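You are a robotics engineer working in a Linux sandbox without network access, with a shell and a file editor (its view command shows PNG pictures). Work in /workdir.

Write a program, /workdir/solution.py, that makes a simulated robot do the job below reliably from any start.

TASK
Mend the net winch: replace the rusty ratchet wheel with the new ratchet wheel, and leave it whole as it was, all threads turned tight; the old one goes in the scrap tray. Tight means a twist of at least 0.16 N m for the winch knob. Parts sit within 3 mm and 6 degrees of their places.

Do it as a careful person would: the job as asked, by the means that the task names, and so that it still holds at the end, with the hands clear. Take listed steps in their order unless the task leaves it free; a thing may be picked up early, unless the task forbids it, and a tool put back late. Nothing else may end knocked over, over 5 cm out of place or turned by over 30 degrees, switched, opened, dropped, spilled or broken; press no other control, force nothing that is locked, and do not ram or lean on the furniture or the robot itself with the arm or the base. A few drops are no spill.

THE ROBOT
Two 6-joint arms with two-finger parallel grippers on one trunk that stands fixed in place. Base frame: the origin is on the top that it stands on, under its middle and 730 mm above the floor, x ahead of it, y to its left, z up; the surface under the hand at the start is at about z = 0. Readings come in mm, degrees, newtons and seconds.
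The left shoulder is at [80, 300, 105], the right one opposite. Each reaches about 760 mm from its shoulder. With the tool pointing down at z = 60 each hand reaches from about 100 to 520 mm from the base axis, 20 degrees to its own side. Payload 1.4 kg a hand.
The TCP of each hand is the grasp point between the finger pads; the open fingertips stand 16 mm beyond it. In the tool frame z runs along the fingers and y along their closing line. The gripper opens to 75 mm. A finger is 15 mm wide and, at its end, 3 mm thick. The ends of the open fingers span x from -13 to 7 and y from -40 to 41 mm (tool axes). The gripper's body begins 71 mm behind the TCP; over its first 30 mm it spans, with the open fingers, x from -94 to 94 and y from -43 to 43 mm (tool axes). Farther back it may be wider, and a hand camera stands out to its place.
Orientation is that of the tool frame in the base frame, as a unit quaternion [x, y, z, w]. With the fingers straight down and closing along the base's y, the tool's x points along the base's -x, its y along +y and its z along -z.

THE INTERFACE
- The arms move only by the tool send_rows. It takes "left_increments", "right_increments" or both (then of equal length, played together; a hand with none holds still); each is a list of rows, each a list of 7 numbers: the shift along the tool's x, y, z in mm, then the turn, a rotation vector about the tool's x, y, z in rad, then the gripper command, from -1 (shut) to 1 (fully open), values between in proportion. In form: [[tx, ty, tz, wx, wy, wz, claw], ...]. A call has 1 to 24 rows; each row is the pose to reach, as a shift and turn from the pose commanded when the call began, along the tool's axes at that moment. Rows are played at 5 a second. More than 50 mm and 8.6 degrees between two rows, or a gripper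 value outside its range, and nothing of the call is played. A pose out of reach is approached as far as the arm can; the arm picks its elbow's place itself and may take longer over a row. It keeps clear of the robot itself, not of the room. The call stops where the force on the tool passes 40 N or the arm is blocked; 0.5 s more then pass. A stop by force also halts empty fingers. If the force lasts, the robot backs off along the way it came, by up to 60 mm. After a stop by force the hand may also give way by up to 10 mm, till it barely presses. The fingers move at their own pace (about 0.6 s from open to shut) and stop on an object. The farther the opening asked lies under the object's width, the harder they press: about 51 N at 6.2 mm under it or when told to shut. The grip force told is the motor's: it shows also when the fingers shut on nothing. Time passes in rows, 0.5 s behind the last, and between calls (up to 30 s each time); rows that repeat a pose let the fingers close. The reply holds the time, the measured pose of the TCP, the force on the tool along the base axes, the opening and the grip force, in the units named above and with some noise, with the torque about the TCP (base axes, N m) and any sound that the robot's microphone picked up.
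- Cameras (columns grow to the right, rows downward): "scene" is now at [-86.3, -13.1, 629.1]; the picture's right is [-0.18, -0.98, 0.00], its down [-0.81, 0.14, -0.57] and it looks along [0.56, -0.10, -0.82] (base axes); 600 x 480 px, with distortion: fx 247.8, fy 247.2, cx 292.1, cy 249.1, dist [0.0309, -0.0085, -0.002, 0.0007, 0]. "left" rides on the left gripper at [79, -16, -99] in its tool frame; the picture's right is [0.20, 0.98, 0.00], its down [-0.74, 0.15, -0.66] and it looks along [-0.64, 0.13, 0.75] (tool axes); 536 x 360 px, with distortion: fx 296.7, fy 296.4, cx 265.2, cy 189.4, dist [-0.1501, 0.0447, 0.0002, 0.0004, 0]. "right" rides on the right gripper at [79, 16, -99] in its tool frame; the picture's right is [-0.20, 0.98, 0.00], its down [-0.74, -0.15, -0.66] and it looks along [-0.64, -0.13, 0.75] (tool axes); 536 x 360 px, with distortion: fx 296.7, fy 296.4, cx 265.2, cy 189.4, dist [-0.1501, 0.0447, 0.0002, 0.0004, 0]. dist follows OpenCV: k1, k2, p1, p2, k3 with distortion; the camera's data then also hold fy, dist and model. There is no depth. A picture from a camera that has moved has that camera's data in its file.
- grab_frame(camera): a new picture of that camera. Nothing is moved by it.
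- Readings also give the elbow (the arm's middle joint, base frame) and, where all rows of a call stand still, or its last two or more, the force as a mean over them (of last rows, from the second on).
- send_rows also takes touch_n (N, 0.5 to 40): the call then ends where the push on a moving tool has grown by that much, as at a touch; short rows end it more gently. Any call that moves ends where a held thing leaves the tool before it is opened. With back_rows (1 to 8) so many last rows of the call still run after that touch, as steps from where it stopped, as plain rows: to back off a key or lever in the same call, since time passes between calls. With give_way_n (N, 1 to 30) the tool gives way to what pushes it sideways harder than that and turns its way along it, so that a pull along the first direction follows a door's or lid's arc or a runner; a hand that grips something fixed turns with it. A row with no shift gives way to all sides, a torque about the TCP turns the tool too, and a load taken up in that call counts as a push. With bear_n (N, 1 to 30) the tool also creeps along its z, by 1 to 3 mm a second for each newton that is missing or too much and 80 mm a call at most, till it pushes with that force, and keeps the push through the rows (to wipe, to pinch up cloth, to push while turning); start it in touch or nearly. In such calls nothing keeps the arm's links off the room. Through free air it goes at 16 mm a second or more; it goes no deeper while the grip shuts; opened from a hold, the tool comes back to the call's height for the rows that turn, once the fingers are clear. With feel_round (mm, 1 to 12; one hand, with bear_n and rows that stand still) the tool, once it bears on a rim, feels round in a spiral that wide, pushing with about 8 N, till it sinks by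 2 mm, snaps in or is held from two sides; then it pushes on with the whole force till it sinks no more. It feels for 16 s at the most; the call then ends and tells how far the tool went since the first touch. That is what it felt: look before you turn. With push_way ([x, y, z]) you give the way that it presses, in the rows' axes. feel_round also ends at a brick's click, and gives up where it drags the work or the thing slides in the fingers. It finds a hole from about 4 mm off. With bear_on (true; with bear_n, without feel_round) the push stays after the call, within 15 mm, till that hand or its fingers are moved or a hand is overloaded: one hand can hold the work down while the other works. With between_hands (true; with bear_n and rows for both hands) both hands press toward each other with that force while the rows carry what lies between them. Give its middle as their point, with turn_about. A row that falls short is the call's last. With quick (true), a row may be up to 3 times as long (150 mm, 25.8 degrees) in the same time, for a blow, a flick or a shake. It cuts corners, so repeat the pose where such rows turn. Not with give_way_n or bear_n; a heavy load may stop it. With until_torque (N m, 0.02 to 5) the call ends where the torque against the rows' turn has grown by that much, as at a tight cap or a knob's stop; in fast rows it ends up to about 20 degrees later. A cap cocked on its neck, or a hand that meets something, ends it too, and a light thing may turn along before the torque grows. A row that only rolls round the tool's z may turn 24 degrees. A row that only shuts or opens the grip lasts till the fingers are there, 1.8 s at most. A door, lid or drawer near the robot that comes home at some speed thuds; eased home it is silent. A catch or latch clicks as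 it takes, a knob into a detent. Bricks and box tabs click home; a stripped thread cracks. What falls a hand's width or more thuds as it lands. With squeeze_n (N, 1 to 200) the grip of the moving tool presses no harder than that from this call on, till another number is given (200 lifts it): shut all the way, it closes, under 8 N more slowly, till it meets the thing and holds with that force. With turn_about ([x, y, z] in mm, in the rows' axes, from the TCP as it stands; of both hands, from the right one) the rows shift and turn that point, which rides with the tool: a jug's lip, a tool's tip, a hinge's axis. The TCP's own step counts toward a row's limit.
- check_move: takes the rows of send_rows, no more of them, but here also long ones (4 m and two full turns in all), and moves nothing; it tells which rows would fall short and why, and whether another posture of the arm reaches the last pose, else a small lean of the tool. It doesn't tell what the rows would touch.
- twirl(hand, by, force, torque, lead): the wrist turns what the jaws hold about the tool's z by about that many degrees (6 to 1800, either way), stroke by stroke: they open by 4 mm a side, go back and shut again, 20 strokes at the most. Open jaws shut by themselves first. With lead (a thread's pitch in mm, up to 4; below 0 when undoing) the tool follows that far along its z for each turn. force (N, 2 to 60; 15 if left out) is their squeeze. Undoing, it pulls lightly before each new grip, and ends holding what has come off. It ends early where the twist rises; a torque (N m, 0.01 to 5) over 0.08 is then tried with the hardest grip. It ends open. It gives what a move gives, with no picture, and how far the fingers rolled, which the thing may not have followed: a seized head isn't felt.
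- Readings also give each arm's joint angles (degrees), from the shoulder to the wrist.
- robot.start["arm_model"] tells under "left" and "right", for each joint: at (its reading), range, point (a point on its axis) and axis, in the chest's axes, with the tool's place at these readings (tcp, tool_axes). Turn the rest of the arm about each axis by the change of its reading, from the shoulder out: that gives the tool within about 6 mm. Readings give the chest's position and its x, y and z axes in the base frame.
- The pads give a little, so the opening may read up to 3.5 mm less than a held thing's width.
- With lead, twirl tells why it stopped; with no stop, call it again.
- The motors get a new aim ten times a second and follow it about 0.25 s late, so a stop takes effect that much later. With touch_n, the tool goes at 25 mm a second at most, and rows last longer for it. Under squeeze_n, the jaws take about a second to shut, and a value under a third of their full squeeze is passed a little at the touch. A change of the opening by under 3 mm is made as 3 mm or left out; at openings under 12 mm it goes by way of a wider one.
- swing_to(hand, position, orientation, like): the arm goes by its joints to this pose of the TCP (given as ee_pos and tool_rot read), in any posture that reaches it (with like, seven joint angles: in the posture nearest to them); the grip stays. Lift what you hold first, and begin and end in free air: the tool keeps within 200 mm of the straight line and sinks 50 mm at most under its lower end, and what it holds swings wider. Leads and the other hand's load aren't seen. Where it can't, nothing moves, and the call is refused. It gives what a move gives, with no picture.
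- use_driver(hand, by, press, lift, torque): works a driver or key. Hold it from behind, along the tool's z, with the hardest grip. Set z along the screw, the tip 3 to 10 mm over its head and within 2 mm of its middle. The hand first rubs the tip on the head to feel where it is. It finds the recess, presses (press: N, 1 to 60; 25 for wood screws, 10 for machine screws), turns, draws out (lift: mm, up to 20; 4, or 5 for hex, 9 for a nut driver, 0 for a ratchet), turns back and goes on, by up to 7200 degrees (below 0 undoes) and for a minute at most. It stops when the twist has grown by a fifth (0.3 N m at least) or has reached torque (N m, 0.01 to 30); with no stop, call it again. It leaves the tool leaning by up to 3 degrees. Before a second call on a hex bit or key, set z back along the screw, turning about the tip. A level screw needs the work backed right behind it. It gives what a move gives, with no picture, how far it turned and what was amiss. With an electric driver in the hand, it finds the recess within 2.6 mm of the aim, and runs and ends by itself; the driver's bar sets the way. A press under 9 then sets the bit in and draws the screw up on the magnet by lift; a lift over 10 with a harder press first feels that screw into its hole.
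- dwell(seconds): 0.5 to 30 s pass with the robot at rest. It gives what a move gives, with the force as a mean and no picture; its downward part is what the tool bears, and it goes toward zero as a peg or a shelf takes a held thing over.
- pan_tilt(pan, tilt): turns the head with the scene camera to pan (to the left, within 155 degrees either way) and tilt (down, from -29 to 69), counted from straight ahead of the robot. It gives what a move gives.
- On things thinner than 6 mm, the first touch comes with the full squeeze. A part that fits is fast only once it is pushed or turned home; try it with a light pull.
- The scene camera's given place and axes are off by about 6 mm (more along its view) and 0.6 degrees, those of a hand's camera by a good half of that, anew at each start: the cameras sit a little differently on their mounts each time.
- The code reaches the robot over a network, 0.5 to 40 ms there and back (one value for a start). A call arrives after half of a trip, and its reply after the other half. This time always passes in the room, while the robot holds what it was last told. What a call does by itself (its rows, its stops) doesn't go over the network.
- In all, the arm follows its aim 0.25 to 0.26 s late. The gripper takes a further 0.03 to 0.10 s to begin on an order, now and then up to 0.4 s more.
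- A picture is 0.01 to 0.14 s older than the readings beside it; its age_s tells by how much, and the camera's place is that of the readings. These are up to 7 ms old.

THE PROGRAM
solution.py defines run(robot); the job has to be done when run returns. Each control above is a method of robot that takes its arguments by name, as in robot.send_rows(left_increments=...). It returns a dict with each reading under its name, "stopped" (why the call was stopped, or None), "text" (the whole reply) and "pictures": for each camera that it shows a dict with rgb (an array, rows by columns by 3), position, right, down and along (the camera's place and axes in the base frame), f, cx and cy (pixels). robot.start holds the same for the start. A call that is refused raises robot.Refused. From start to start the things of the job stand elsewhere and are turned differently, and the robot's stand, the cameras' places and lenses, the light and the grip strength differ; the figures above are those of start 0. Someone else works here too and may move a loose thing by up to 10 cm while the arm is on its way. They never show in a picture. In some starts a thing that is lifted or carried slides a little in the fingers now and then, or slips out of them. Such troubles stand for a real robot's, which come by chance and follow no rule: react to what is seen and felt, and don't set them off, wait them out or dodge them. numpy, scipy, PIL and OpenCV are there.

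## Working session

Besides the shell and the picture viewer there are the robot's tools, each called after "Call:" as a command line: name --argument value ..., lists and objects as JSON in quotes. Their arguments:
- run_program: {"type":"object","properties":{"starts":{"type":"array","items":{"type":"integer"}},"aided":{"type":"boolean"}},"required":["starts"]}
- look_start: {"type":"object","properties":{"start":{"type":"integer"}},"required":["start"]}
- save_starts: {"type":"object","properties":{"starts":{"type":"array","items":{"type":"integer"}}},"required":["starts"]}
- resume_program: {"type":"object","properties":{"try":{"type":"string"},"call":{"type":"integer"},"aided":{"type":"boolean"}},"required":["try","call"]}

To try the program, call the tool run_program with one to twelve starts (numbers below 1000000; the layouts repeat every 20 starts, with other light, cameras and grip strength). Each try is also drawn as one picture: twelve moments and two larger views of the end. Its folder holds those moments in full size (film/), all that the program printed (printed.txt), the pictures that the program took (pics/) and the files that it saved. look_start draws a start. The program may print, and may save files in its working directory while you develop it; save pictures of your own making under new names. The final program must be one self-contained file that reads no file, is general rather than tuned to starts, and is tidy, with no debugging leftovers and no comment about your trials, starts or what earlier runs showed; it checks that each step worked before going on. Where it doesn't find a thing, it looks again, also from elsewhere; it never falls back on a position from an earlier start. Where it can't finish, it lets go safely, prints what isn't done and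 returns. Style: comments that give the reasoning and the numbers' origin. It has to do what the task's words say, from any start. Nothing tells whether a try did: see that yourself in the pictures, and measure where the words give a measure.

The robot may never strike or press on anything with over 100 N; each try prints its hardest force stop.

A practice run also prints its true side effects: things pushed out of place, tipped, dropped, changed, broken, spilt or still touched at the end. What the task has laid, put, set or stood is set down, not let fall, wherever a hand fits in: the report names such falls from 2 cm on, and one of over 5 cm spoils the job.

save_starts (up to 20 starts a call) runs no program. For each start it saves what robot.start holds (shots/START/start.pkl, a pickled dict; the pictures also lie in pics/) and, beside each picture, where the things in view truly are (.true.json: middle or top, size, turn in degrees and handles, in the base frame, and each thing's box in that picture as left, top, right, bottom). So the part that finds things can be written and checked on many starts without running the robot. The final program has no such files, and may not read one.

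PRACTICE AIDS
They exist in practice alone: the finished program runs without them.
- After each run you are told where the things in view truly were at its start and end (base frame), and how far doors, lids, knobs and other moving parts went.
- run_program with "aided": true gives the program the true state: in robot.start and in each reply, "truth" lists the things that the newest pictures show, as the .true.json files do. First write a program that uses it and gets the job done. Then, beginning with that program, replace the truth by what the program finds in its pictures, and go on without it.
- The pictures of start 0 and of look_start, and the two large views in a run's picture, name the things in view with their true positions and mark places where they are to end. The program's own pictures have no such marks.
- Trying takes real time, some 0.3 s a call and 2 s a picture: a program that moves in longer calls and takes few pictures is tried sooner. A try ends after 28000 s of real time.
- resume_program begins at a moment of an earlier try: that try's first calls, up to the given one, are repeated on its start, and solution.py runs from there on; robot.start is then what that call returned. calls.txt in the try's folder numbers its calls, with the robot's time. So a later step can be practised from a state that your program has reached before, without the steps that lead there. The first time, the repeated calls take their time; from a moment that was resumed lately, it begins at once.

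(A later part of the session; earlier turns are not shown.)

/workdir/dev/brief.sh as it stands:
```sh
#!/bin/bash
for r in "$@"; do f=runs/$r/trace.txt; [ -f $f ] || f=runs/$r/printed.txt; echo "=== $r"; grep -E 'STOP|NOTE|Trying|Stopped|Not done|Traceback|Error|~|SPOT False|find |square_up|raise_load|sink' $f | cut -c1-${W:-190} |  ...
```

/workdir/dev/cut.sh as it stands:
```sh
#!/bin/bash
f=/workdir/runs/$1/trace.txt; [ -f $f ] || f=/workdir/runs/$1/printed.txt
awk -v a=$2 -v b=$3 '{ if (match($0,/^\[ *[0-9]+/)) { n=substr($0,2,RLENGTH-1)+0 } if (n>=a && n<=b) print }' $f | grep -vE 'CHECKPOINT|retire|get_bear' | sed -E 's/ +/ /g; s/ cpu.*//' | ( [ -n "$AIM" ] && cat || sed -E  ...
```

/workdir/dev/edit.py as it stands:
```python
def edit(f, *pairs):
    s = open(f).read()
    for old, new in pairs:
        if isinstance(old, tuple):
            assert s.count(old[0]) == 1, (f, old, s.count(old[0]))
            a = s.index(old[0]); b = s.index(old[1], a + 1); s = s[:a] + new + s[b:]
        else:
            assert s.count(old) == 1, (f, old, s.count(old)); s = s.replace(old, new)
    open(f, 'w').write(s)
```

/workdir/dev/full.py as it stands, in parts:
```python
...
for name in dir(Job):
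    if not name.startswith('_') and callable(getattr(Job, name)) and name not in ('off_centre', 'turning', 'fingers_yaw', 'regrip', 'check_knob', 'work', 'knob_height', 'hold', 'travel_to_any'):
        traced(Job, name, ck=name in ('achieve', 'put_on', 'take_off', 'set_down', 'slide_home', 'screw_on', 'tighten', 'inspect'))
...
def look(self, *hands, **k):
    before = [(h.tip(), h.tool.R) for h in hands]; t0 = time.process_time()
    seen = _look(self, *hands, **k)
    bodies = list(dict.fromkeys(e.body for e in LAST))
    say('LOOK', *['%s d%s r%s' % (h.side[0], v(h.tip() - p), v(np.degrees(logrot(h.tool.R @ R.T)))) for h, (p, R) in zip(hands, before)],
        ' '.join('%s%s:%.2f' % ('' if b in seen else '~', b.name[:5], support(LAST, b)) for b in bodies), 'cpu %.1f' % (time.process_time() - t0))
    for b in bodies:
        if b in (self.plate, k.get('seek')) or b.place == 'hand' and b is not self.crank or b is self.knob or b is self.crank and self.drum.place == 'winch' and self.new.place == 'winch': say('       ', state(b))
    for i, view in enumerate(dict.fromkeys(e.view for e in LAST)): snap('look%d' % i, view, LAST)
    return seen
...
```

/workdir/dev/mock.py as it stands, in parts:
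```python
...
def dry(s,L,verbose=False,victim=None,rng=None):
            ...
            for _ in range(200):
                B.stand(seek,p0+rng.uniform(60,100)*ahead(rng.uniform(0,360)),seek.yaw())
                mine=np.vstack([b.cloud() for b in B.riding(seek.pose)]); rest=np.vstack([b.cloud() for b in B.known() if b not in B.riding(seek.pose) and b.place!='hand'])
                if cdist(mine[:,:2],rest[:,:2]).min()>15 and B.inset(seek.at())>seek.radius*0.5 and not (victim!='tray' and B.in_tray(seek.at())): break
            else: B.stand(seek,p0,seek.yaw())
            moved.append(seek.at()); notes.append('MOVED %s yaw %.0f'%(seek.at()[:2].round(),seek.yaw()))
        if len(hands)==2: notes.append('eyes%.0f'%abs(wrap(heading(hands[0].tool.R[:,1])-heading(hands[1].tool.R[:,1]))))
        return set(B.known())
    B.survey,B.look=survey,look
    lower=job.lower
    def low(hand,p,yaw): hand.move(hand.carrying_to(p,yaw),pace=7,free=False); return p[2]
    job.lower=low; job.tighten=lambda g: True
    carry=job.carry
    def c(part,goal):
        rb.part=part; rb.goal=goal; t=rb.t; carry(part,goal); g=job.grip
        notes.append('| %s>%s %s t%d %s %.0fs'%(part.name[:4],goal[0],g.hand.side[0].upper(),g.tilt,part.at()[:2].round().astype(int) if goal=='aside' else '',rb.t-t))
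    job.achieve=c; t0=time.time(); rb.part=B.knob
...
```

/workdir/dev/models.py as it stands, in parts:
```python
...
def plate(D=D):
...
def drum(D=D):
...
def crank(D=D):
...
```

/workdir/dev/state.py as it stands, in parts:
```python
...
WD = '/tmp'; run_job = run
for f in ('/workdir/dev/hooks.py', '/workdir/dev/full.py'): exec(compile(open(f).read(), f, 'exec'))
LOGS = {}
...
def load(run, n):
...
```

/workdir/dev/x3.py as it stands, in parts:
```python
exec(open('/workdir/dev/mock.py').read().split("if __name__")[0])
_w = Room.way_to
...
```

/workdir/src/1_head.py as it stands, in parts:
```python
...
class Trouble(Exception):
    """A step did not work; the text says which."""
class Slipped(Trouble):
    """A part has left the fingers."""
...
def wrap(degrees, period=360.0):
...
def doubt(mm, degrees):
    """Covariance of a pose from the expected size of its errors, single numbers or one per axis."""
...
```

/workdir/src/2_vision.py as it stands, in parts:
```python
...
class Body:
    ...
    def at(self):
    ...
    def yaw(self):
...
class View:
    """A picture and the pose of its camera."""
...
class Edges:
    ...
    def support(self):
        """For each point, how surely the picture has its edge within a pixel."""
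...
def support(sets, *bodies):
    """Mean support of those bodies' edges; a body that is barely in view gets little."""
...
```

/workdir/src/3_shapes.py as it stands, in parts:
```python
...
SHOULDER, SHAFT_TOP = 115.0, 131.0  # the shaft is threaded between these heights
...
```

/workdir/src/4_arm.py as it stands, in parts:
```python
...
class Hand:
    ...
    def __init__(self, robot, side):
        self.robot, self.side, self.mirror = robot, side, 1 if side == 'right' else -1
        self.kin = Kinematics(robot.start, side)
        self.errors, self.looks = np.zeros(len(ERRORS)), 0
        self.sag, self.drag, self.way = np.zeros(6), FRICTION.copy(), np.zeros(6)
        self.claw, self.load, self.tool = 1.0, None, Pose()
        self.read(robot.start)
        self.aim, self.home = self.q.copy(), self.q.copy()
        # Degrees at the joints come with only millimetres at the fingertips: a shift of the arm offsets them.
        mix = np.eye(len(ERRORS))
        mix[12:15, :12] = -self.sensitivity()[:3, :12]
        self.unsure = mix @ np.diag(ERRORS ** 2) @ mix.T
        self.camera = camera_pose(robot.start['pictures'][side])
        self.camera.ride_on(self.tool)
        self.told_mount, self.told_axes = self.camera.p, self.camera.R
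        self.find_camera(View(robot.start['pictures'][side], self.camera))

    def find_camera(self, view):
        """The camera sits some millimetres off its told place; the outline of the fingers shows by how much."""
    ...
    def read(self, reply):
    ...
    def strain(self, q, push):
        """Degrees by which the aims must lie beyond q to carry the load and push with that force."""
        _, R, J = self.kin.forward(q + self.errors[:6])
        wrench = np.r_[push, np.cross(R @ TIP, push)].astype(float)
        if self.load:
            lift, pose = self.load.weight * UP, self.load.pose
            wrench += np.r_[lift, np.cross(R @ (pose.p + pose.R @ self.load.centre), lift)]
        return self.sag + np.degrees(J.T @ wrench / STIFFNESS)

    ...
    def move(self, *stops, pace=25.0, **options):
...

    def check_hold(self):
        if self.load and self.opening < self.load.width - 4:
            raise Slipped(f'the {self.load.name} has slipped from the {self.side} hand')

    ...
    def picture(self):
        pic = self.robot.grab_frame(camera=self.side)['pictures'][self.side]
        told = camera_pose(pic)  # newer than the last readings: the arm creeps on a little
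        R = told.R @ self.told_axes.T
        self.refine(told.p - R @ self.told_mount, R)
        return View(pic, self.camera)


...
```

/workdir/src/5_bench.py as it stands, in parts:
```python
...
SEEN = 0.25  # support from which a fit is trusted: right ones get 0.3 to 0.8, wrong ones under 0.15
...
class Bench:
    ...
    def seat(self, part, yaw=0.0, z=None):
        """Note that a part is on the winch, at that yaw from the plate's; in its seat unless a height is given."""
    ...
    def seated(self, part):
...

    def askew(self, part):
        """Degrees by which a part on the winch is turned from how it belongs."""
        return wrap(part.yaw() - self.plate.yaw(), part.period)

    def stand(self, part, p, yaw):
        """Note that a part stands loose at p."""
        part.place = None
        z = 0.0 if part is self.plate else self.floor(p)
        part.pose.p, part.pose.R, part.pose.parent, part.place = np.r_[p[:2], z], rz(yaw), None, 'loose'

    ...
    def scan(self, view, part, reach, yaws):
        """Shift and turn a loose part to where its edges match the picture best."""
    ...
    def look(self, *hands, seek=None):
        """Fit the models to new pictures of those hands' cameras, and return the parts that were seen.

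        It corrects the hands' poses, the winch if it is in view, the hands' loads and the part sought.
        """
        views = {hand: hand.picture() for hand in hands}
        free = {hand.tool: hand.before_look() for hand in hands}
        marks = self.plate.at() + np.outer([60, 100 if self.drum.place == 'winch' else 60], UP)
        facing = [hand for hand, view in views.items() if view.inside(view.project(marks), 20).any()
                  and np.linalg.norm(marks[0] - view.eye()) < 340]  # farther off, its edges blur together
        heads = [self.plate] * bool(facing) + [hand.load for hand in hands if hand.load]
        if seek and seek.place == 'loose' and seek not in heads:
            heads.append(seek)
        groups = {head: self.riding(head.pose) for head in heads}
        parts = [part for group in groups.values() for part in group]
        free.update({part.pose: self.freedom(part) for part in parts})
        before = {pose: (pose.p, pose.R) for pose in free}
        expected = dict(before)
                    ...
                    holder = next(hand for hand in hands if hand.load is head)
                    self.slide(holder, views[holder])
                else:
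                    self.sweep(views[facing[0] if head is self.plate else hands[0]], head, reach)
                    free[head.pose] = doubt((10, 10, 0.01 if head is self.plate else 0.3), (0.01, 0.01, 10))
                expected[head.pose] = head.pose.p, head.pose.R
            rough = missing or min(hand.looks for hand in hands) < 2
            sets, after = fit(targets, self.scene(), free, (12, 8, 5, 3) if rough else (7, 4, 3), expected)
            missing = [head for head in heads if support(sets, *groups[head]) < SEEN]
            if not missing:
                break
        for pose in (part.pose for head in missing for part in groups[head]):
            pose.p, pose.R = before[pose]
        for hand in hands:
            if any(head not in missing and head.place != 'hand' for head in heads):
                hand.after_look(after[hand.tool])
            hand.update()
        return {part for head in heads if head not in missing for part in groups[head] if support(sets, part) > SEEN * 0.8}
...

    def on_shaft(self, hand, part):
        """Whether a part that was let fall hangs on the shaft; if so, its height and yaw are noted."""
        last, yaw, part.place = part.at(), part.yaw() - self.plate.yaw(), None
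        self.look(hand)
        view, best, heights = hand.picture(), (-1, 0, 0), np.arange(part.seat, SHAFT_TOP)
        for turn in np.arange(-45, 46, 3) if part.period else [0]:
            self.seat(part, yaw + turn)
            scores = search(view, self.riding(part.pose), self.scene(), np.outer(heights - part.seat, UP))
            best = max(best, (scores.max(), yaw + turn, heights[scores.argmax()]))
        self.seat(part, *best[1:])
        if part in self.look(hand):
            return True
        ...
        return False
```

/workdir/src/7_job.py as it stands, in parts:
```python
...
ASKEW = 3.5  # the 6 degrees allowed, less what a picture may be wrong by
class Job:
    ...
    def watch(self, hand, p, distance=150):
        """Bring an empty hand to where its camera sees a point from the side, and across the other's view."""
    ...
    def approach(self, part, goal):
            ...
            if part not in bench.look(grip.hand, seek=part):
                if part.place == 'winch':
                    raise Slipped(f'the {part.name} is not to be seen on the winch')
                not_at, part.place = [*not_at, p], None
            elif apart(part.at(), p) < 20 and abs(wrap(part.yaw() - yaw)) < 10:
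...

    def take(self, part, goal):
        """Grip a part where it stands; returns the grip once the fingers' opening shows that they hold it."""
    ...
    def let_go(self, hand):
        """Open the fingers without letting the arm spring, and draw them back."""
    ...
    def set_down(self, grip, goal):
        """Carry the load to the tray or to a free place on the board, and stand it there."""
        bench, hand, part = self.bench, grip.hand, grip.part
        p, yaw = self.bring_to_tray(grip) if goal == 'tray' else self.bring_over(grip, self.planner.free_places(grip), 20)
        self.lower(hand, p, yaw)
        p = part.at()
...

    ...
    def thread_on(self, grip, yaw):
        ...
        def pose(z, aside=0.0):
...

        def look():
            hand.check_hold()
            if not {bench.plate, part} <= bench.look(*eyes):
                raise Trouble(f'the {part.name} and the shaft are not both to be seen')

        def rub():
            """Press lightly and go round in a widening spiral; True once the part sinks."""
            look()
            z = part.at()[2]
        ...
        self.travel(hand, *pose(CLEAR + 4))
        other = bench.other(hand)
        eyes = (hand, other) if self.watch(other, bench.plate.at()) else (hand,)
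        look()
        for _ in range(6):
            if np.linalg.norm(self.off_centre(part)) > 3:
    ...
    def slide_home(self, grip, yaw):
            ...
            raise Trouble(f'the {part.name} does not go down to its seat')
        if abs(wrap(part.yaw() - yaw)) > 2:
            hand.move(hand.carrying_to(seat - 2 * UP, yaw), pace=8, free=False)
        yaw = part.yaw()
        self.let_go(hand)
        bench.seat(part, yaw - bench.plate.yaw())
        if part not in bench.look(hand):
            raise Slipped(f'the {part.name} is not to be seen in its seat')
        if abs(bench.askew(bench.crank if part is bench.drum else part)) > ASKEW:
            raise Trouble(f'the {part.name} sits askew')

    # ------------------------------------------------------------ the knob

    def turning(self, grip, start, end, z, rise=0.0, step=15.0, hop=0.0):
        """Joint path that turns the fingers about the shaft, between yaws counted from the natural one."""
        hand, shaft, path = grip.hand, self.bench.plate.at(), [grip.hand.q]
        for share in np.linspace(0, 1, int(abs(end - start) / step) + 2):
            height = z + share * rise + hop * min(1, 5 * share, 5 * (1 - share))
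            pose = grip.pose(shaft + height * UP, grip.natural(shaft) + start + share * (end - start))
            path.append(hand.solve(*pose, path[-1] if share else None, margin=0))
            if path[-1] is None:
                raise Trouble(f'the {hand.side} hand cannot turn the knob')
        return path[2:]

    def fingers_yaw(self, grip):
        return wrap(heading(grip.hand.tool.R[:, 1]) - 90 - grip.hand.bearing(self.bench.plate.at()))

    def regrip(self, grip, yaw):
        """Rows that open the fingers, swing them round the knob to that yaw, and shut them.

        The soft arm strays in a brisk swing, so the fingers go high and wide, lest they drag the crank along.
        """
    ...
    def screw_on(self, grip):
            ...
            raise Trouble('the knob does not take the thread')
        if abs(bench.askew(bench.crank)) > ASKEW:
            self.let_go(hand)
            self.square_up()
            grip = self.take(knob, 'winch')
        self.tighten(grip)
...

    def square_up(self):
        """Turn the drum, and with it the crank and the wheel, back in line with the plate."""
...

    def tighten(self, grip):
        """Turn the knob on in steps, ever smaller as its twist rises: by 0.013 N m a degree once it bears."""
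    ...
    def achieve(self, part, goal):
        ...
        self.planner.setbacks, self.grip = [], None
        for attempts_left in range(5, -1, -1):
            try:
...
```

```bash
cd /workdir; r=021_start31; n=$(grep -m1 '!! slide_home' runs/$r/trace.txt | sed -E 's/^\[ *([0-9]+).*/\1/'); dev/cut.sh $r $((n-32)) $((n+24)) 170 | grep -vE ' winch \(|travel [lr]|nudge|approach|carry|reach_for' | cut -c1-175
```

```text
[163 228s] . move l tip (460.5 139.3 38.5) F (-4 2 1) T (0.02 0.10 0.07) o 74.9 
[165 230s] . shut l tip (459.2 139.4 38.4) F (-3 0 -0) T (0.02 -0.09 0.08) o 53.6 
[166 232s] . move l tip (460.1 139.4 61.3) F (-0 0 -8) T (0.03 -0.14 0.10) o 53.6 drum (451.7 143.9 33.8)/-51.9/0.1 T-est (-3.7 -8.9 -3.4)/9/0
[166 232s] put_on Grip(left drum off 24 tilt 36)
[166 232s] thread_on Grip(left drum off 24 tilt 36) -98.3
[168 235s] watch right (330.2 18.1 -0.0)
[172 238s] LOOK l d(-0.5 -2.8 -2.4) r(0.3 0.1 0.1) r d(-1.1 0.2 0.6) r(0.1 -0.0 -0.0) drum:0.63 crank:0.33 winch:0.63 new w:0.41
[172 238s] drum (328.7 14.4 143.3)/-98.2/0.1 T-est (-2.6 -8.3 -0.9)/8/1
[173 239s] . move l tip (333.8 10.1 170.7) F (4 -4 -2) T (0.01 -0.09 0.02) o 53.6 drum (331.2 19.3 143.7)/-98.2/0.2 T-est (-2.2 -8.1 -1.3)/8/1
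[174 241s] . move l tip (333.4 8.1 144.4) F (5 -4 -2) T (0.10 0.03 -0.04) o 53.6 drum (330.8 17.1 117.3)/-98.1/0.1 T-est (-0.8 -7.2 -1.9)/9/1
[176 241s] LOOK l d(1.2 0.9 -0.7) r(0.3 -0.0 0.2) r d(0.2 -0.3 -0.0) r(-0.1 -0.1 -0.1) drum:0.67 crank:0.39 winch:0.66 new w:0.40
[176 241s] drum (332.0 18.3 116.8)/-97.0/0.2 T-est (-2.0 -8.2 -1.4)/8/1
[181 246s] . move l tip (332.4 8.6 134.2) F (5 -3 -2) T (0.03 0.05 -0.06) o 53.6 drum (329.9 17.8 107.2)/-98.2/0.1 T-est (-1.9 -8.9 -0.8)/7/0
[182 248s] . move l tip (332.1 8.4 123.8) F (4 -4 -2) T (0.10 0.06 -0.03) o 53.6 drum (329.7 17.6 96.8)/-98.2/0.3 T-est (-1.6 -8.7 -1.4)/7/0
[183 250s] . move l tip (332.7 9.5 114.4) F (0 -1 -2) T (0.10 0.08 0.00) o 53.6 drum (330.4 18.6 87.3)/-98.2/0.6 T-est (-2.1 -8.9 0.1)/7/0
[185 253s] slide_home Grip(left drum off 24 tilt 36) -98.3
[186 254s] . move l tip (331.7 8.7 91.7) F (-0 0 -2) T (0.03 0.08 -0.01) o 53.6 drum (329.3 17.9 64.7)/-98.5/0.3 T-est (-1.2 -8.1 0.7)/8/0
[187 254s] LOOK l d(1.1 -0.3 0.5) r(-0.1 -0.3 0.2) winch:0.64 new w:0.46 drum:0.67 crank:0.35
[187 254s] drum (330.6 17.7 65.4)/-98.3/1.1 T-est (-2.1 -8.1 -0.0)/7/0
[188 255s] . move l tip (331.9 8.0 90.1) F (-4 3 -8) T (-0.08 -0.05 -0.01) o 53.6 drum (329.5 17.5 63.4)/-98.6/0.3 T-est (-1.4 -7.6 -1.0)/8/1
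[188 255s] lower left (329.9 18.1 41.0) -98.4
[189 257s] . move l tip (331.6 7.4 80.0) F (-0 4 9) T (0.54 0.27 -0.07) o 53.6 drum (329.5 16.4 53.1)/-98.5/1.5 T-est (-2.0 -8.2 0.3)/7/0
[190 258s] . move l tip (332.2 8.1 88.9) F (-3 3 -8) T (-0.11 -0.09 -0.02) o 53.6 drum (329.1 17.3 62.2)/-95.7/0.4 T-est (-1.2 -7.5 -0.8)/8/1
[190 258s] lower left (329.9 18.1 41.0) -95.4
[191 260s] . move l tip (332.3 8.1 67.9) F (-1 1 2) T (0.22 -0.05 0.03) o 53.6 drum (329.3 17.2 41.2)/-95.4/0.6 T-est (-1.3 -8.5 -0.8)/7/1
[192 260s] . move l tip (333.4 8.7 68.8) F (-5 3 -7) T (-0.02 -0.14 0.09) o 53.6 drum (331.0 18.2 42.1)/-98.1/0.5 T-est (-2.7 -9.3 -0.7)/7/1
[192 260s] let_go left
[193 262s] . relax l tip (332.2 8.9 68.4) F (-0 -0 -1) T (-0.02 -0.02 0.02) o 74.5 
[194 263s] . move l tip (322.9 43.4 119.4) F (-1 0 -3) T (-0.01 -0.08 0.05) o 74.5 
[195 263s] LOOK l d(-0.1 -1.1 -0.0) r(-0.1 -0.1 -0.0) winch:0.58 new w:0.21 drum:0.69 crank:0.44
[195 263s] crank (330.4 18.3 95.3)/-92.0/0.1 T-est (-3.2 -8.3 0.5)/-0/0
[195 263s] !! slide_home Trouble the drum sits askew
[195 263s] !! put_on Trouble the drum sits askew
Trying again: the drum sits askew
[195 263s] free_hands
[195 263s] locate drum
[195 263s] watcher (329.9 18.5 -0.0) 150
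[195 263s] watch left (329.9 18.5 -0.0) 150
[198 266s] LOOK l d(-0.1 -0.7 0.1) r(-0.1 -0.2 -0.0) winch:0.42 new w:0.31 crank:0.42
[200 266s] LOOK l d(-0.0 0.6 0.2) r(-0.0 0.0 0.2) winch:0.49 new w:0.45 drum:0.72 crank:0.42
[200 266s] crank (330.4 18.5 95.3)/-92.3/0.1 T-est (-3.0 -8.5 0.4)/0/0
[200 266s] take drum winch
[203 268s] LOOK l d(-0.1 0.5 -0.4) r(0.2 -0.2 0.1) winch:0.60 new w:0.48 drum:0.70 crank:0.44
[203 268s] drum (330.2 18.3 41.0)/-98.0/0.1 T-est (-3.2 -8.3 -0.6)/7/0
[203 268s] crank (330.4 18.2 95.3)/-92.0/0.1 T-est (-3.2 -8.2 0.5)/-0/0
[204 269s] . move l tip (326.6 30.0 93.3) F (1 0 2) T (0.07 0.09 -0.07) o 74.5 
[205 269s] LOOK l d(1.4 0.5 -0.1) r(0.1 -0.2 0.2) winch:0.55 new w:0.49 drum:0.66 crank:0.41
[205 269s] drum (329.6 17.9 40.9)/-97.9/0.1 T-est (-2.6 -8.0 -0.5)/7/0
[205 269s] crank (329.8 17.8 95.3)/-92.0/0.1 T-est (-2.6 -7.8 0.5)/-0/0
[206 270s] . move l tip (331.9 9.0 67.9) F (2 0 2) T (0.02 0.09 -0.08) o 74.5 
[207 272s] . shut l tip (332.1 8.7 67.9) F (0 1 3) T (0.09 0.01 -0.05) o 53.6 
[207 272s] slide_home Grip(left drum off 24 tilt 36) -98.1
[208 274s] . move l tip (333.0 8.1 85.0) F (-0 0 -8) T (-0.10 -0.05 -0.02) o 53.6 drum (330.3 17.5 58.1)/-97.9/0.4 T-est (-3.4 -8.3 -3.7)/7/1
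[209 274s] LOOK l d(-1.1 0.7 -3.1) r(0.4 0.3 0.1) winch:0.53 new w:0.47 drum:0.63 crank:0.34
[209 274s] drum (329.2 17.9 55.4)/-97.9/0.4 T-est (-2.4 -8.7 -1.0)/7/1
[210 275s] . move l tip (333.4 9.0 85.3) F (5 -3 -2) T (0.06 0.09 -0.06) o 53.6 drum (329.4 17.5 58.7)/-90.0/0.3 T-est (-1.6 -8.5 -0.3)/7/1
[210 275s] lower left (329.5 18.3 41.0) -89.7
[211 276s] . move l tip (333.0 8.7 66.2) F (0 1 2) T (0.30 0.01 0.02) o 53.6 drum (329.2 17.0 39.6)/-89.7/0.3 T-est (-1.2 -8.3 0.8)/7/0
[212 278s] . move l tip (332.9 9.6 68.1) F (-5 3 -7) T (-0.01 -0.11 0.07) o 53.6 drum (330.5 18.4 41.4)/-97.8/0.7 T-est (-3.2 -9.7 1.0)/7/0
[212 278s] let_go left
[213 279s] . relax l tip (331.6 10.2 66.8) F (-1 -1 -1) T (0.04 -0.01 0.02) o 74.5 
[214 281s] . move l tip (321.5 42.9 114.6) F (0 -0 -3) T (-0.03 -0.05 0.05) o 74.5 
[215 281s] LOOK l d(0.0 -1.6 1.6) r(-0.3 -0.4 -0.2) winch:0.62 new w:0.49 drum:0.69 crank:0.42
[215 281s] crank (330.0 17.7 95.4)/-92.8/0.2 T-est (-3.3 -8.7 0.5)/-0/0
[215 281s] !! slide_home Trouble the drum sits askew
Trying again: the drum sits askew
[215 281s] free_hands
[215 281s] locate drum
[215 281s] watcher (329.7 18.3 -0.0) 150
[215 281s] watch left (329.7 18.3 -0.0) 150
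[218 283s] LOOK l d(0.3 -1.1 0.6) r(-0.2 -0.2 0.1) winch:0.41 new w:0.32 crank:0.43
```

```bash
cd /workdir; for r in 021_start31 021_start20; do n=$(grep -m1 'has slipped' runs/$r/trace.txt | sed -E 's/^\[ *([0-9]+).*/\1/'); dev/cut.sh $r $((n-3)) $((n+9)) 170 | grep -vE ' winch \(|travel [lr]|nudge|approach|carry|reach_for|NOTE' | head -24; echo; done; python3 dev/moves.py 021_start{10,19,14,1,29,36,37,20,35,27,31,22} | grep -v board | cut -c1-150
```

```text
[290 345s] . move l tip (331.5 7.8 67.9) F (1 1 2) T (0.06 0.04 -0.06) o 74.5 
[291 346s] . shut l tip (331.6 7.5 68.0) F (1 1 3) T (0.06 0.06 -0.04) o 53.6 
[291 346s] slide_home Grip(left drum off 24 tilt 36) -97.9
 [292] STOP stopped in row 5 (left hand): the held thing left the tool; the commanded pose is now the measured one
[293 349s] . move l tip (345.3 -21.1 122.2) F (-0 0 -4) T (0.11 0.03 0.03) o 0.0 drum (345.1 -14.3 93.9)/-100.3/9.0 T-est (-14.9 19.5 -53.1)/10/0
[293 349s] !! slide_home Slipped the drum has slipped from the left hand
[293 349s] !! achieve Slipped the drum has slipped from the left hand
Stopped: the drum has slipped from the left hand
[293 349s] free_hands
[293 349s] let_go left
[294 351s] . relax l tip (346.2 -23.8 124.1) F (1 1 0) T (-0.04 0.00 -0.02) o 74.9 
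[295 352s] . move l tip (332.8 15.1 163.8) F (-0 -2 -2) T (-0.01 -0.05 0.09) o 74.9 
Not done: put the drum and crank back, screw the knob on tight
real time 728 s,

[ 63 136s] . shut l tip (290.6 -57.6 67.1) F (-0 -1 3) T (0.02 0.08 0.01) o 54.8 
[ 63 136s] take_off Grip(left drum off 24 tilt 36)
[ 63 136s] draw_off Grip(left drum off 24 tilt 36) -99.2 -99.2
 [64] STOP stopped in row 8 (left hand): the held thing left the tool; the commanded pose is now the measured one
[ 65 139s] . move l tip (305.7 -77.1 173.1) F (1 -1 -3) T (0.08 0.05 0.01) o 0.0 drum (306.0 -71.9 146.0)/-99.6/8.7 T-est (-12.6 21.6 -105.2)/1/0
[ 65 139s] !! draw_off Slipped the drum has slipped from the left hand
[ 65 139s] !! take_off Slipped the drum has slipped from the left hand
Trying again: the drum has slipped from the left hand
[ 65 139s] free_hands
[ 65 139s] let_go left
[ 66 141s] . relax l tip (307.2 -78.0 175.1) F (1 -1 0) T (-0.09 -0.04 -0.01) o 75.1 
[ 67 142s] . move l tip (294.6 -36.6 213.4) F (-1 -1 -3) T (-0.04 -0.04 0.08) o 75.1 
[ 67 142s] locate drum
[ 67 142s] watcher (288.5 -48.9 -0.0) 150
[ 69 147s] watch right (288.5 -48.9 -0.0) 150
[ 72 150s] LOOK r d(-1.1 0.3 0.1) r(-0.0 0.1 -0.0) winch:0.50 rusty:0.39
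[ 74 150s] LOOK r d(0.0 0.1 0.2) r(0.1 -0.0 -0.0) winch:0.64 rusty:0.58 drum:0.72 crank:0.49
[ 74 150s] take drum aside
```

```bash
cd /workdir; grep -E "drum \(.*T-est|crank \(.*T-est" runs/021_start10/trace.txt | grep -v " \. " | sed -E 's/ +/ /g' | awk 'NR>3 && NR<16' ; N=8 dev/brief.sh 021_start{19,1,29,36,37,27,22} | sed -E 's/ +/ /g'
```

```text
[ 68 136s] drum (448.5 148.7 10.9)/-45.3/0.0 T-est (-13.5 -8.7 -0.5)/-3/0
[135 206s] drum (449.1 149.4 10.9)/-45.6/0.0 T-est (-14.1 -9.4 -0.5)/-2/0
[137 208s] drum (448.1 148.5 10.9)/-45.7/0.0 T-est (-13.1 -8.5 -0.5)/-2/0
[146 219s] drum (301.8 32.1 144.6)/-102.2/1.8 T-est (-12.7 -7.0 -1.2)/3/3
[149 221s] drum (305.1 31.0 117.7)/-102.1/0.8 T-est (-13.9 -8.6 -0.3)/2/1
[160 234s] drum (303.0 30.4 65.6)/-103.3/0.6 T-est (-14.7 -7.6 -0.2)/2/0
[165 240s] crank (302.6 30.4 95.4)/-97.3/0.0 T-est (-15.2 -7.6 0.5)/-1/0
[170 242s] crank (302.8 30.7 95.4)/-97.8/0.0 T-est (-15.0 -8.0 0.4)/-0/0
[173 244s] drum (302.6 30.6 41.0)/-102.5/0.0 T-est (-14.6 -7.6 -0.6)/3/0
[173 244s] crank (302.8 30.5 95.3)/-97.5/0.1 T-est (-15.2 -7.8 0.4)/-0/0
[175 246s] drum (301.8 30.0 41.0)/-102.3/0.1 T-est (-13.7 -7.0 -0.6)/2/0
[175 246s] crank (301.9 29.7 95.4)/-97.2/0.1 T-est (-14.5 -6.9 0.5)/-1/0
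=== 021_start19
=== 021_start1
 [104] NOTE right hand out of reach, approached as far as the arm can : row 2 (row 2: the arm would meet the robot's body; short by 9.0 mm and 0.0 degrees)
 [107] NOTE right hand out of reach, approached as far as the arm can : row 1 (row 1: the arm would meet the robot's body; short by 4.0 mm and 0.0 degrees)
[242 376s] square_up
=== 021_start29
=== 021_start36
=== 021_start37
=== 021_start27
=== 021_start22
```

```bash
cd /workdir; python3 - <<'EOF'
exec(open('dev/edit.py').read())
edit('src/4_arm.py',
 ('''        if self.load:
            lift, pose''', '''        if self.holds():
            lift, pose'''),
 ('''    def check_hold(self):
        if self.load and self.opening < self.load.width - 4:
''', '''    def holds(self):
        return self.load and self.opening > self.load.width - 4

    def check_hold(self):
        if self.load and not self.holds():
'''),
 ('''        return View(pic, self.camera)
''', '''        self.view = View(pic, self.camera)
        return self.view
'''),
 ('''        self.find_camera(View(robot.start['pictures'][side], self.camera))
''', '''        self.view = View(robot.start['pictures'][side], self.camera)
        self.find_camera(self.view)
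'''))
edit('src/5_bench.py',
 ('''< 340]  # farther off, its edges blur together''', '''< 420]  # farther off, its edges blur together'''),
 (('''    def askew(self, part):''', '''    def stand(self'''), '''    def keyed(self):
        """The parts on the winch whose turn counts: the new wheel, and the drum with its crank."""
        return [part for part in (self.new, self.drum) if part.place == 'winch']

    def askew(self):
        """Degrees by which each of those is turned from how it belongs."""
        return np.array([wrap(part.yaw() - self.plate.yaw(), part.period) for part in self.keyed()])

'''),
 ('''        if part.place == 'winch':
            return doubt((0.4, 0.4, 0.15 if self.seated(part) else 2), (0.2, 0.2, 3))  # the play of bores and squares
''', '''        if part is self.crank:
            return doubt((0.4, 0.4, 0.15), (0.2, 0.2, 0.001))  # the drum is round: its yaw is the crank's
        if part.place == 'winch':
            return doubt((0.4, 0.4, 0.15 if self.seated(part) else 2), (0.2, 0.2, 3))  # the play of bores and squares
'''),
 ('''            missing = [head for head in heads if support(sets, *groups[head]) < SEEN]
''', '''            # It takes more to believe that the whole winch has moved.
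            missing = [head for head in heads
                       if support(sets, *groups[head]) < SEEN * (1.4 if head is self.plate and reach > 50 else 1)]
'''),
 ('''    def on_shaft(self, hand, part):''', '''    def look_at_turns(self, hand):
        """A look at the winch after its parts may have been turned by up to 10 degrees."""
        self.look(hand)
        for part in self.keyed():
            self.scan(hand.view, part, 0, np.arange(-10, 11, 2))
        return self.look(hand)

    def on_shaft(self, hand, part):'''),
 ('''        view, best, heights = hand.picture(), (-1, 0, 0),''', '''        view, best, heights = hand.view, (-1, 0, 0),'''))
edit('src/7_job.py',
 ('''        def look():
            hand.check_hold()
            if not {bench.plate, part} <= bench.look(*eyes):
                raise Trouble(f'the {part.name} and the shaft are not both to be seen')
''', '''        def look():
            hand.check_hold()
            for distance in (None, 120, 180, 150):
                if distance is None or self.watch(other, bench.plate.at(), distance):
                    if {bench.plate, part} <= bench.look(hand, other):
                        return
            raise Trouble(f'the {part.name} and the shaft are not both to be seen')
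'''),
 ('''        other = bench.other(hand)
        eyes = (hand, other) if self.watch(other, bench.plate.at()) else (hand,)
        look()
''', '''        self.watch(other, bench.plate.at())
        look()
'''),
 ('''        bench, hand, part = self.bench, grip.hand, grip.part
        touch = SHAFT_TOP - part.bore
''', '''        bench, hand, part = self.bench, grip.hand, grip.part
        other, touch = bench.other(hand), SHAFT_TOP - part.bore
'''),
 (('''        if abs(wrap(part.yaw() - yaw)) > 2:''', '''    # ------------------------------------------------------------ the knob'''),
 '''        yaw = part.yaw()
        self.let_go(hand)
        bench.seat(part, yaw - bench.plate.yaw())
        if part not in bench.look_at_turns(hand):
            raise Slipped(f'the {part.name} is not to be seen in its seat')
        self.square_up(part)

    def in_line(self):
        """Whether wheel and crank sit square to the plate; what the play between them leaves cannot be turned out."""
        askew = self.bench.askew()
        return np.abs(askew).max() < ASKEW or abs(askew.mean()) < 1.5

    def square_up(self, part):
        """Turn the wheel, or the drum and with it wheel and crank, till they are in line with the plate."""
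        bench = self.bench
        for _ in range(5):
            if self.in_line():
                return
            grip = self.take(part, 'winch')
            turn = -bench.askew().mean()
            grip.hand.move(grip.pose(part.at(), part.yaw() + turn), pace=4, free=False)
            self.let_go(grip.hand)
            for each in bench.keyed():
                bench.seat(each, each.yaw() + turn - bench.plate.yaw())
            bench.look_at_turns(grip.hand)
        raise Trouble(f'the {part.name} stays askew')

'''),
 ('''        if abs(bench.askew(bench.crank)) > ASKEW:
            self.let_go(hand)
            self.square_up()
''', '''        if not self.in_line():
            self.let_go(hand)
            self.square_up(bench.drum)
'''),
 (('''    def square_up(self):''', '''    def tighten(self'''), ''),
 ('for attempts_left in range(5, -1, -1):', 'for attempts_left in range(7, -1, -1):'))
edit('dev/full.py', ("'travel_to_any')", "'travel_to_any', 'in_line')"),
 ("or b is self.crank and self.drum.place == 'winch' and self.new.place == 'winch'", "or b in (self.crank, self.new) and self.new.place == 'winch' and any(f.name in ('look_at_turns', 'screw_on') for f in traceback.extract_stack())"))
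edit('dev/mock.py', ("B.survey,B.look=survey,look", "B.survey,B.look,B.look_at_turns=survey,look,look"))
EOF
sed -n '/    def look(self/,/    def sweep/p' src/5_bench.py; dev/cut.sh 021_start1 100 108 | grep -vE 'approach|reach_for'; dev/cut.sh 021_start1 160 242 | grep -E 'crank \(|drum \(.*/.*T-est' | grep -v ' \. ' | tail -12
```

```text
    def look(self, *hands, seek=None):
        """Fit the models to new pictures of those hands' cameras, and return the parts that were seen.

        It corrects the hands' poses, the winch if it is in view, the hands' loads and the part sought.
        """
        views = {hand: hand.picture() for hand in hands}
        free = {hand.tool: hand.before_look() for hand in hands}
        marks = self.plate.at() + np.outer([60, 100 if self.drum.place == 'winch' else 60], UP)
        facing = [hand for hand, view in views.items() if view.inside(view.project(marks), 20).any()
                  and np.linalg.norm(marks[0] - view.eye()) < 420]  # farther off, its edges blur together
        heads = [self.plate] * bool(facing) + [hand.load for hand in hands if hand.load]
        if seek and seek.place == 'loose' and seek not in heads:
            heads.append(seek)
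        groups = {head: self.riding(head.pose) for head in heads}
        parts = [part for group in groups.values() for part in group]
        free.update({part.pose: self.freedom(part) for part in parts})
        before = {pose: (pose.p, pose.R) for pose in free}
        expected = dict(before)
        for part in parts:
            if part.place == 'winch':
                z = part.seat if self.seated(part) else part.pose.p[2]
                expected[part.pose] = z * UP, rz(heading(part.pose.R[:, 0]))
        targets = [(view, part) for hand, view in views.items() for part in parts
                   if hand in facing or part not in groups.get(self.plate, ())]
        for hand in facing:
            self.align(hand, views[hand], free[hand.tool])
        missing = [head for head in heads if head is seek]
        # What is not found near its place is sought as far off as someone may have moved it.
        for reach in (25, 115):
            for head in missing:
                head.pose.p, head.pose.R = before[head.pose]
                if head.place == 'hand':
                    holder = next(hand for hand in hands if hand.load is head)
                    self.slide(holder, views[holder])
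                else:
                    self.sweep(views[facing[0] if head is self.plate else hands[0]], head, reach)
                    free[head.pose] = doubt((10, 10, 0.01 if head is self.plate else 0.3), (0.01, 0.01, 10))
                expected[head.pose] = head.pose.p, head.pose.R
            rough = missing or min(hand.looks for hand in hands) < 2
            sets, after = fit(targets, self.scene(), free, (12, 8, 5, 3) if rough else (7, 4, 3), expected)
            # It takes more to believe that the whole winch has moved.
            missing = [head for head in heads
                       if support(sets, *groups[head]) < SEEN * (1.4 if head is self.plate and reach > 50 else 1)]
            if not missing:
                break
        for pose in (part.pose for head in missing for part in groups[head]):
            pose.p, pose.R = before[pose]
        for hand in hands:
            if any(head not in missing and head.place != 'hand' for head in heads):
                hand.after_look(after[hand.tool])
            hand.update()
        return {part for head in heads if head not in missing for part in groups[head] if support(sets, part) > SEEN * 0.8}

    def sweep(self, view, part, reach):
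[100 170s] LOOK r d(0.6 0.2 0.5) r(-0.1 0.0 -0.2) new w:0.48
[100 170s] new w (266.3 -352.0 11.0)/70.9/0.0 T-est (-5.3 2.0 -0.4)/1/0
[100 170s] travel right (241.3 -343.4 81.3) . onward=[[(269.2 -353.0 23.4),.]]
[102 173s] . travel r tip (241.7 -343.4 83.4) F (1 2 3) T (-0.03 0.09 -0.04) o 75.0 
[103 173s] LOOK r d(-0.3 0.6 -0.7) r(-0.0 0.2 0.0) new w:0.43
[103 173s] new w (265.4 -354.1 11.0)/70.9/0.0 T-est (-4.4 4.1 -0.4)/1/0
[105 176s] . move r tip (249.1 -344.9 62.7) F (1 -0 1) T (0.00 0.04 0.00) o 75.0 
[106 176s] LOOK r d(0.3 0.3 0.3) r(-0.1 0.1 -0.1) new w:0.43
[106 176s] new w (265.5 -353.4 11.0)/70.8/0.0 T-est (-4.5 3.4 -0.4)/1/0
[108 178s] . move r tip (253.6 -344.8 56.7) F (2 0 1) T (-0.01 0.24 -0.03) o 75.0 
[172 251s] drum (288.9 -118.5 68.3)/-103.9/1.2 T-est (-2.5 1.8 0.1)/4/0
[177 257s] crank (288.1 -117.4 95.3)/-100.2/0.1 T-est (-1.0 1.9 0.6)/3/0
[193 274s] crank (287.5 -116.8 95.3)/-96.4/0.2 T-est (-2.5 1.6 0.4)/-1/0
[196 276s] crank (287.5 -116.8 95.3)/-96.6/0.1 T-est (-2.4 1.5 0.4)/-0/0
[208 289s] crank (287.7 -116.9 95.3)/-96.8/0.1 T-est (-2.5 1.6 0.4)/-0/0
[210 290s] crank (287.5 -116.8 95.3)/-96.7/0.2 T-est (-2.4 1.5 0.4)/-0/0
[218 312s] crank (288.4 -117.1 95.4)/-97.2/0.0 T-est (-3.0 1.8 0.4)/0/0
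[225 333s] crank (288.4 -117.0 95.3)/-97.1/0.0 T-est (-3.1 1.7 0.4)/0/0
[232 353s] crank (288.5 -117.1 95.4)/-97.1/0.0 T-est (-3.2 1.8 0.4)/0/0
[235 360s] crank (288.5 -117.0 95.4)/-97.2/0.0 T-est (-3.2 1.7 0.4)/0/0
[238 367s] crank (288.6 -117.0 95.4)/-97.1/0.0 T-est (-3.2 1.8 0.4)/0/0
[240 372s] crank (288.4 -116.6 95.3)/-97.4/0.1 T-est (-2.9 1.3 0.5)/0/0
```

```bash
cd /workdir && ls && wc -l src/* && cat dev/build.sh && cat dev/go.py
```

```text
__pycache__
dev
looks
old
pics
runs
shots
solution.py
src
start0
  109 src/1_head.py
  332 src/2_vision.py
  101 src/3_shapes.py
  319 src/4_arm.py
  306 src/5_bench.py
  206 src/6_plan.py
  579 src/7_job.py
 1952 total
#!/bin/bash
cd /workdir; (cat src/[1-9]_*.py; echo; echo "run_job = run"; cat dev/hooks.py dev/full.py "$@") > solution.py; python3 -m py_compile solution.py
def main(robot):
    run_job(robot)
```

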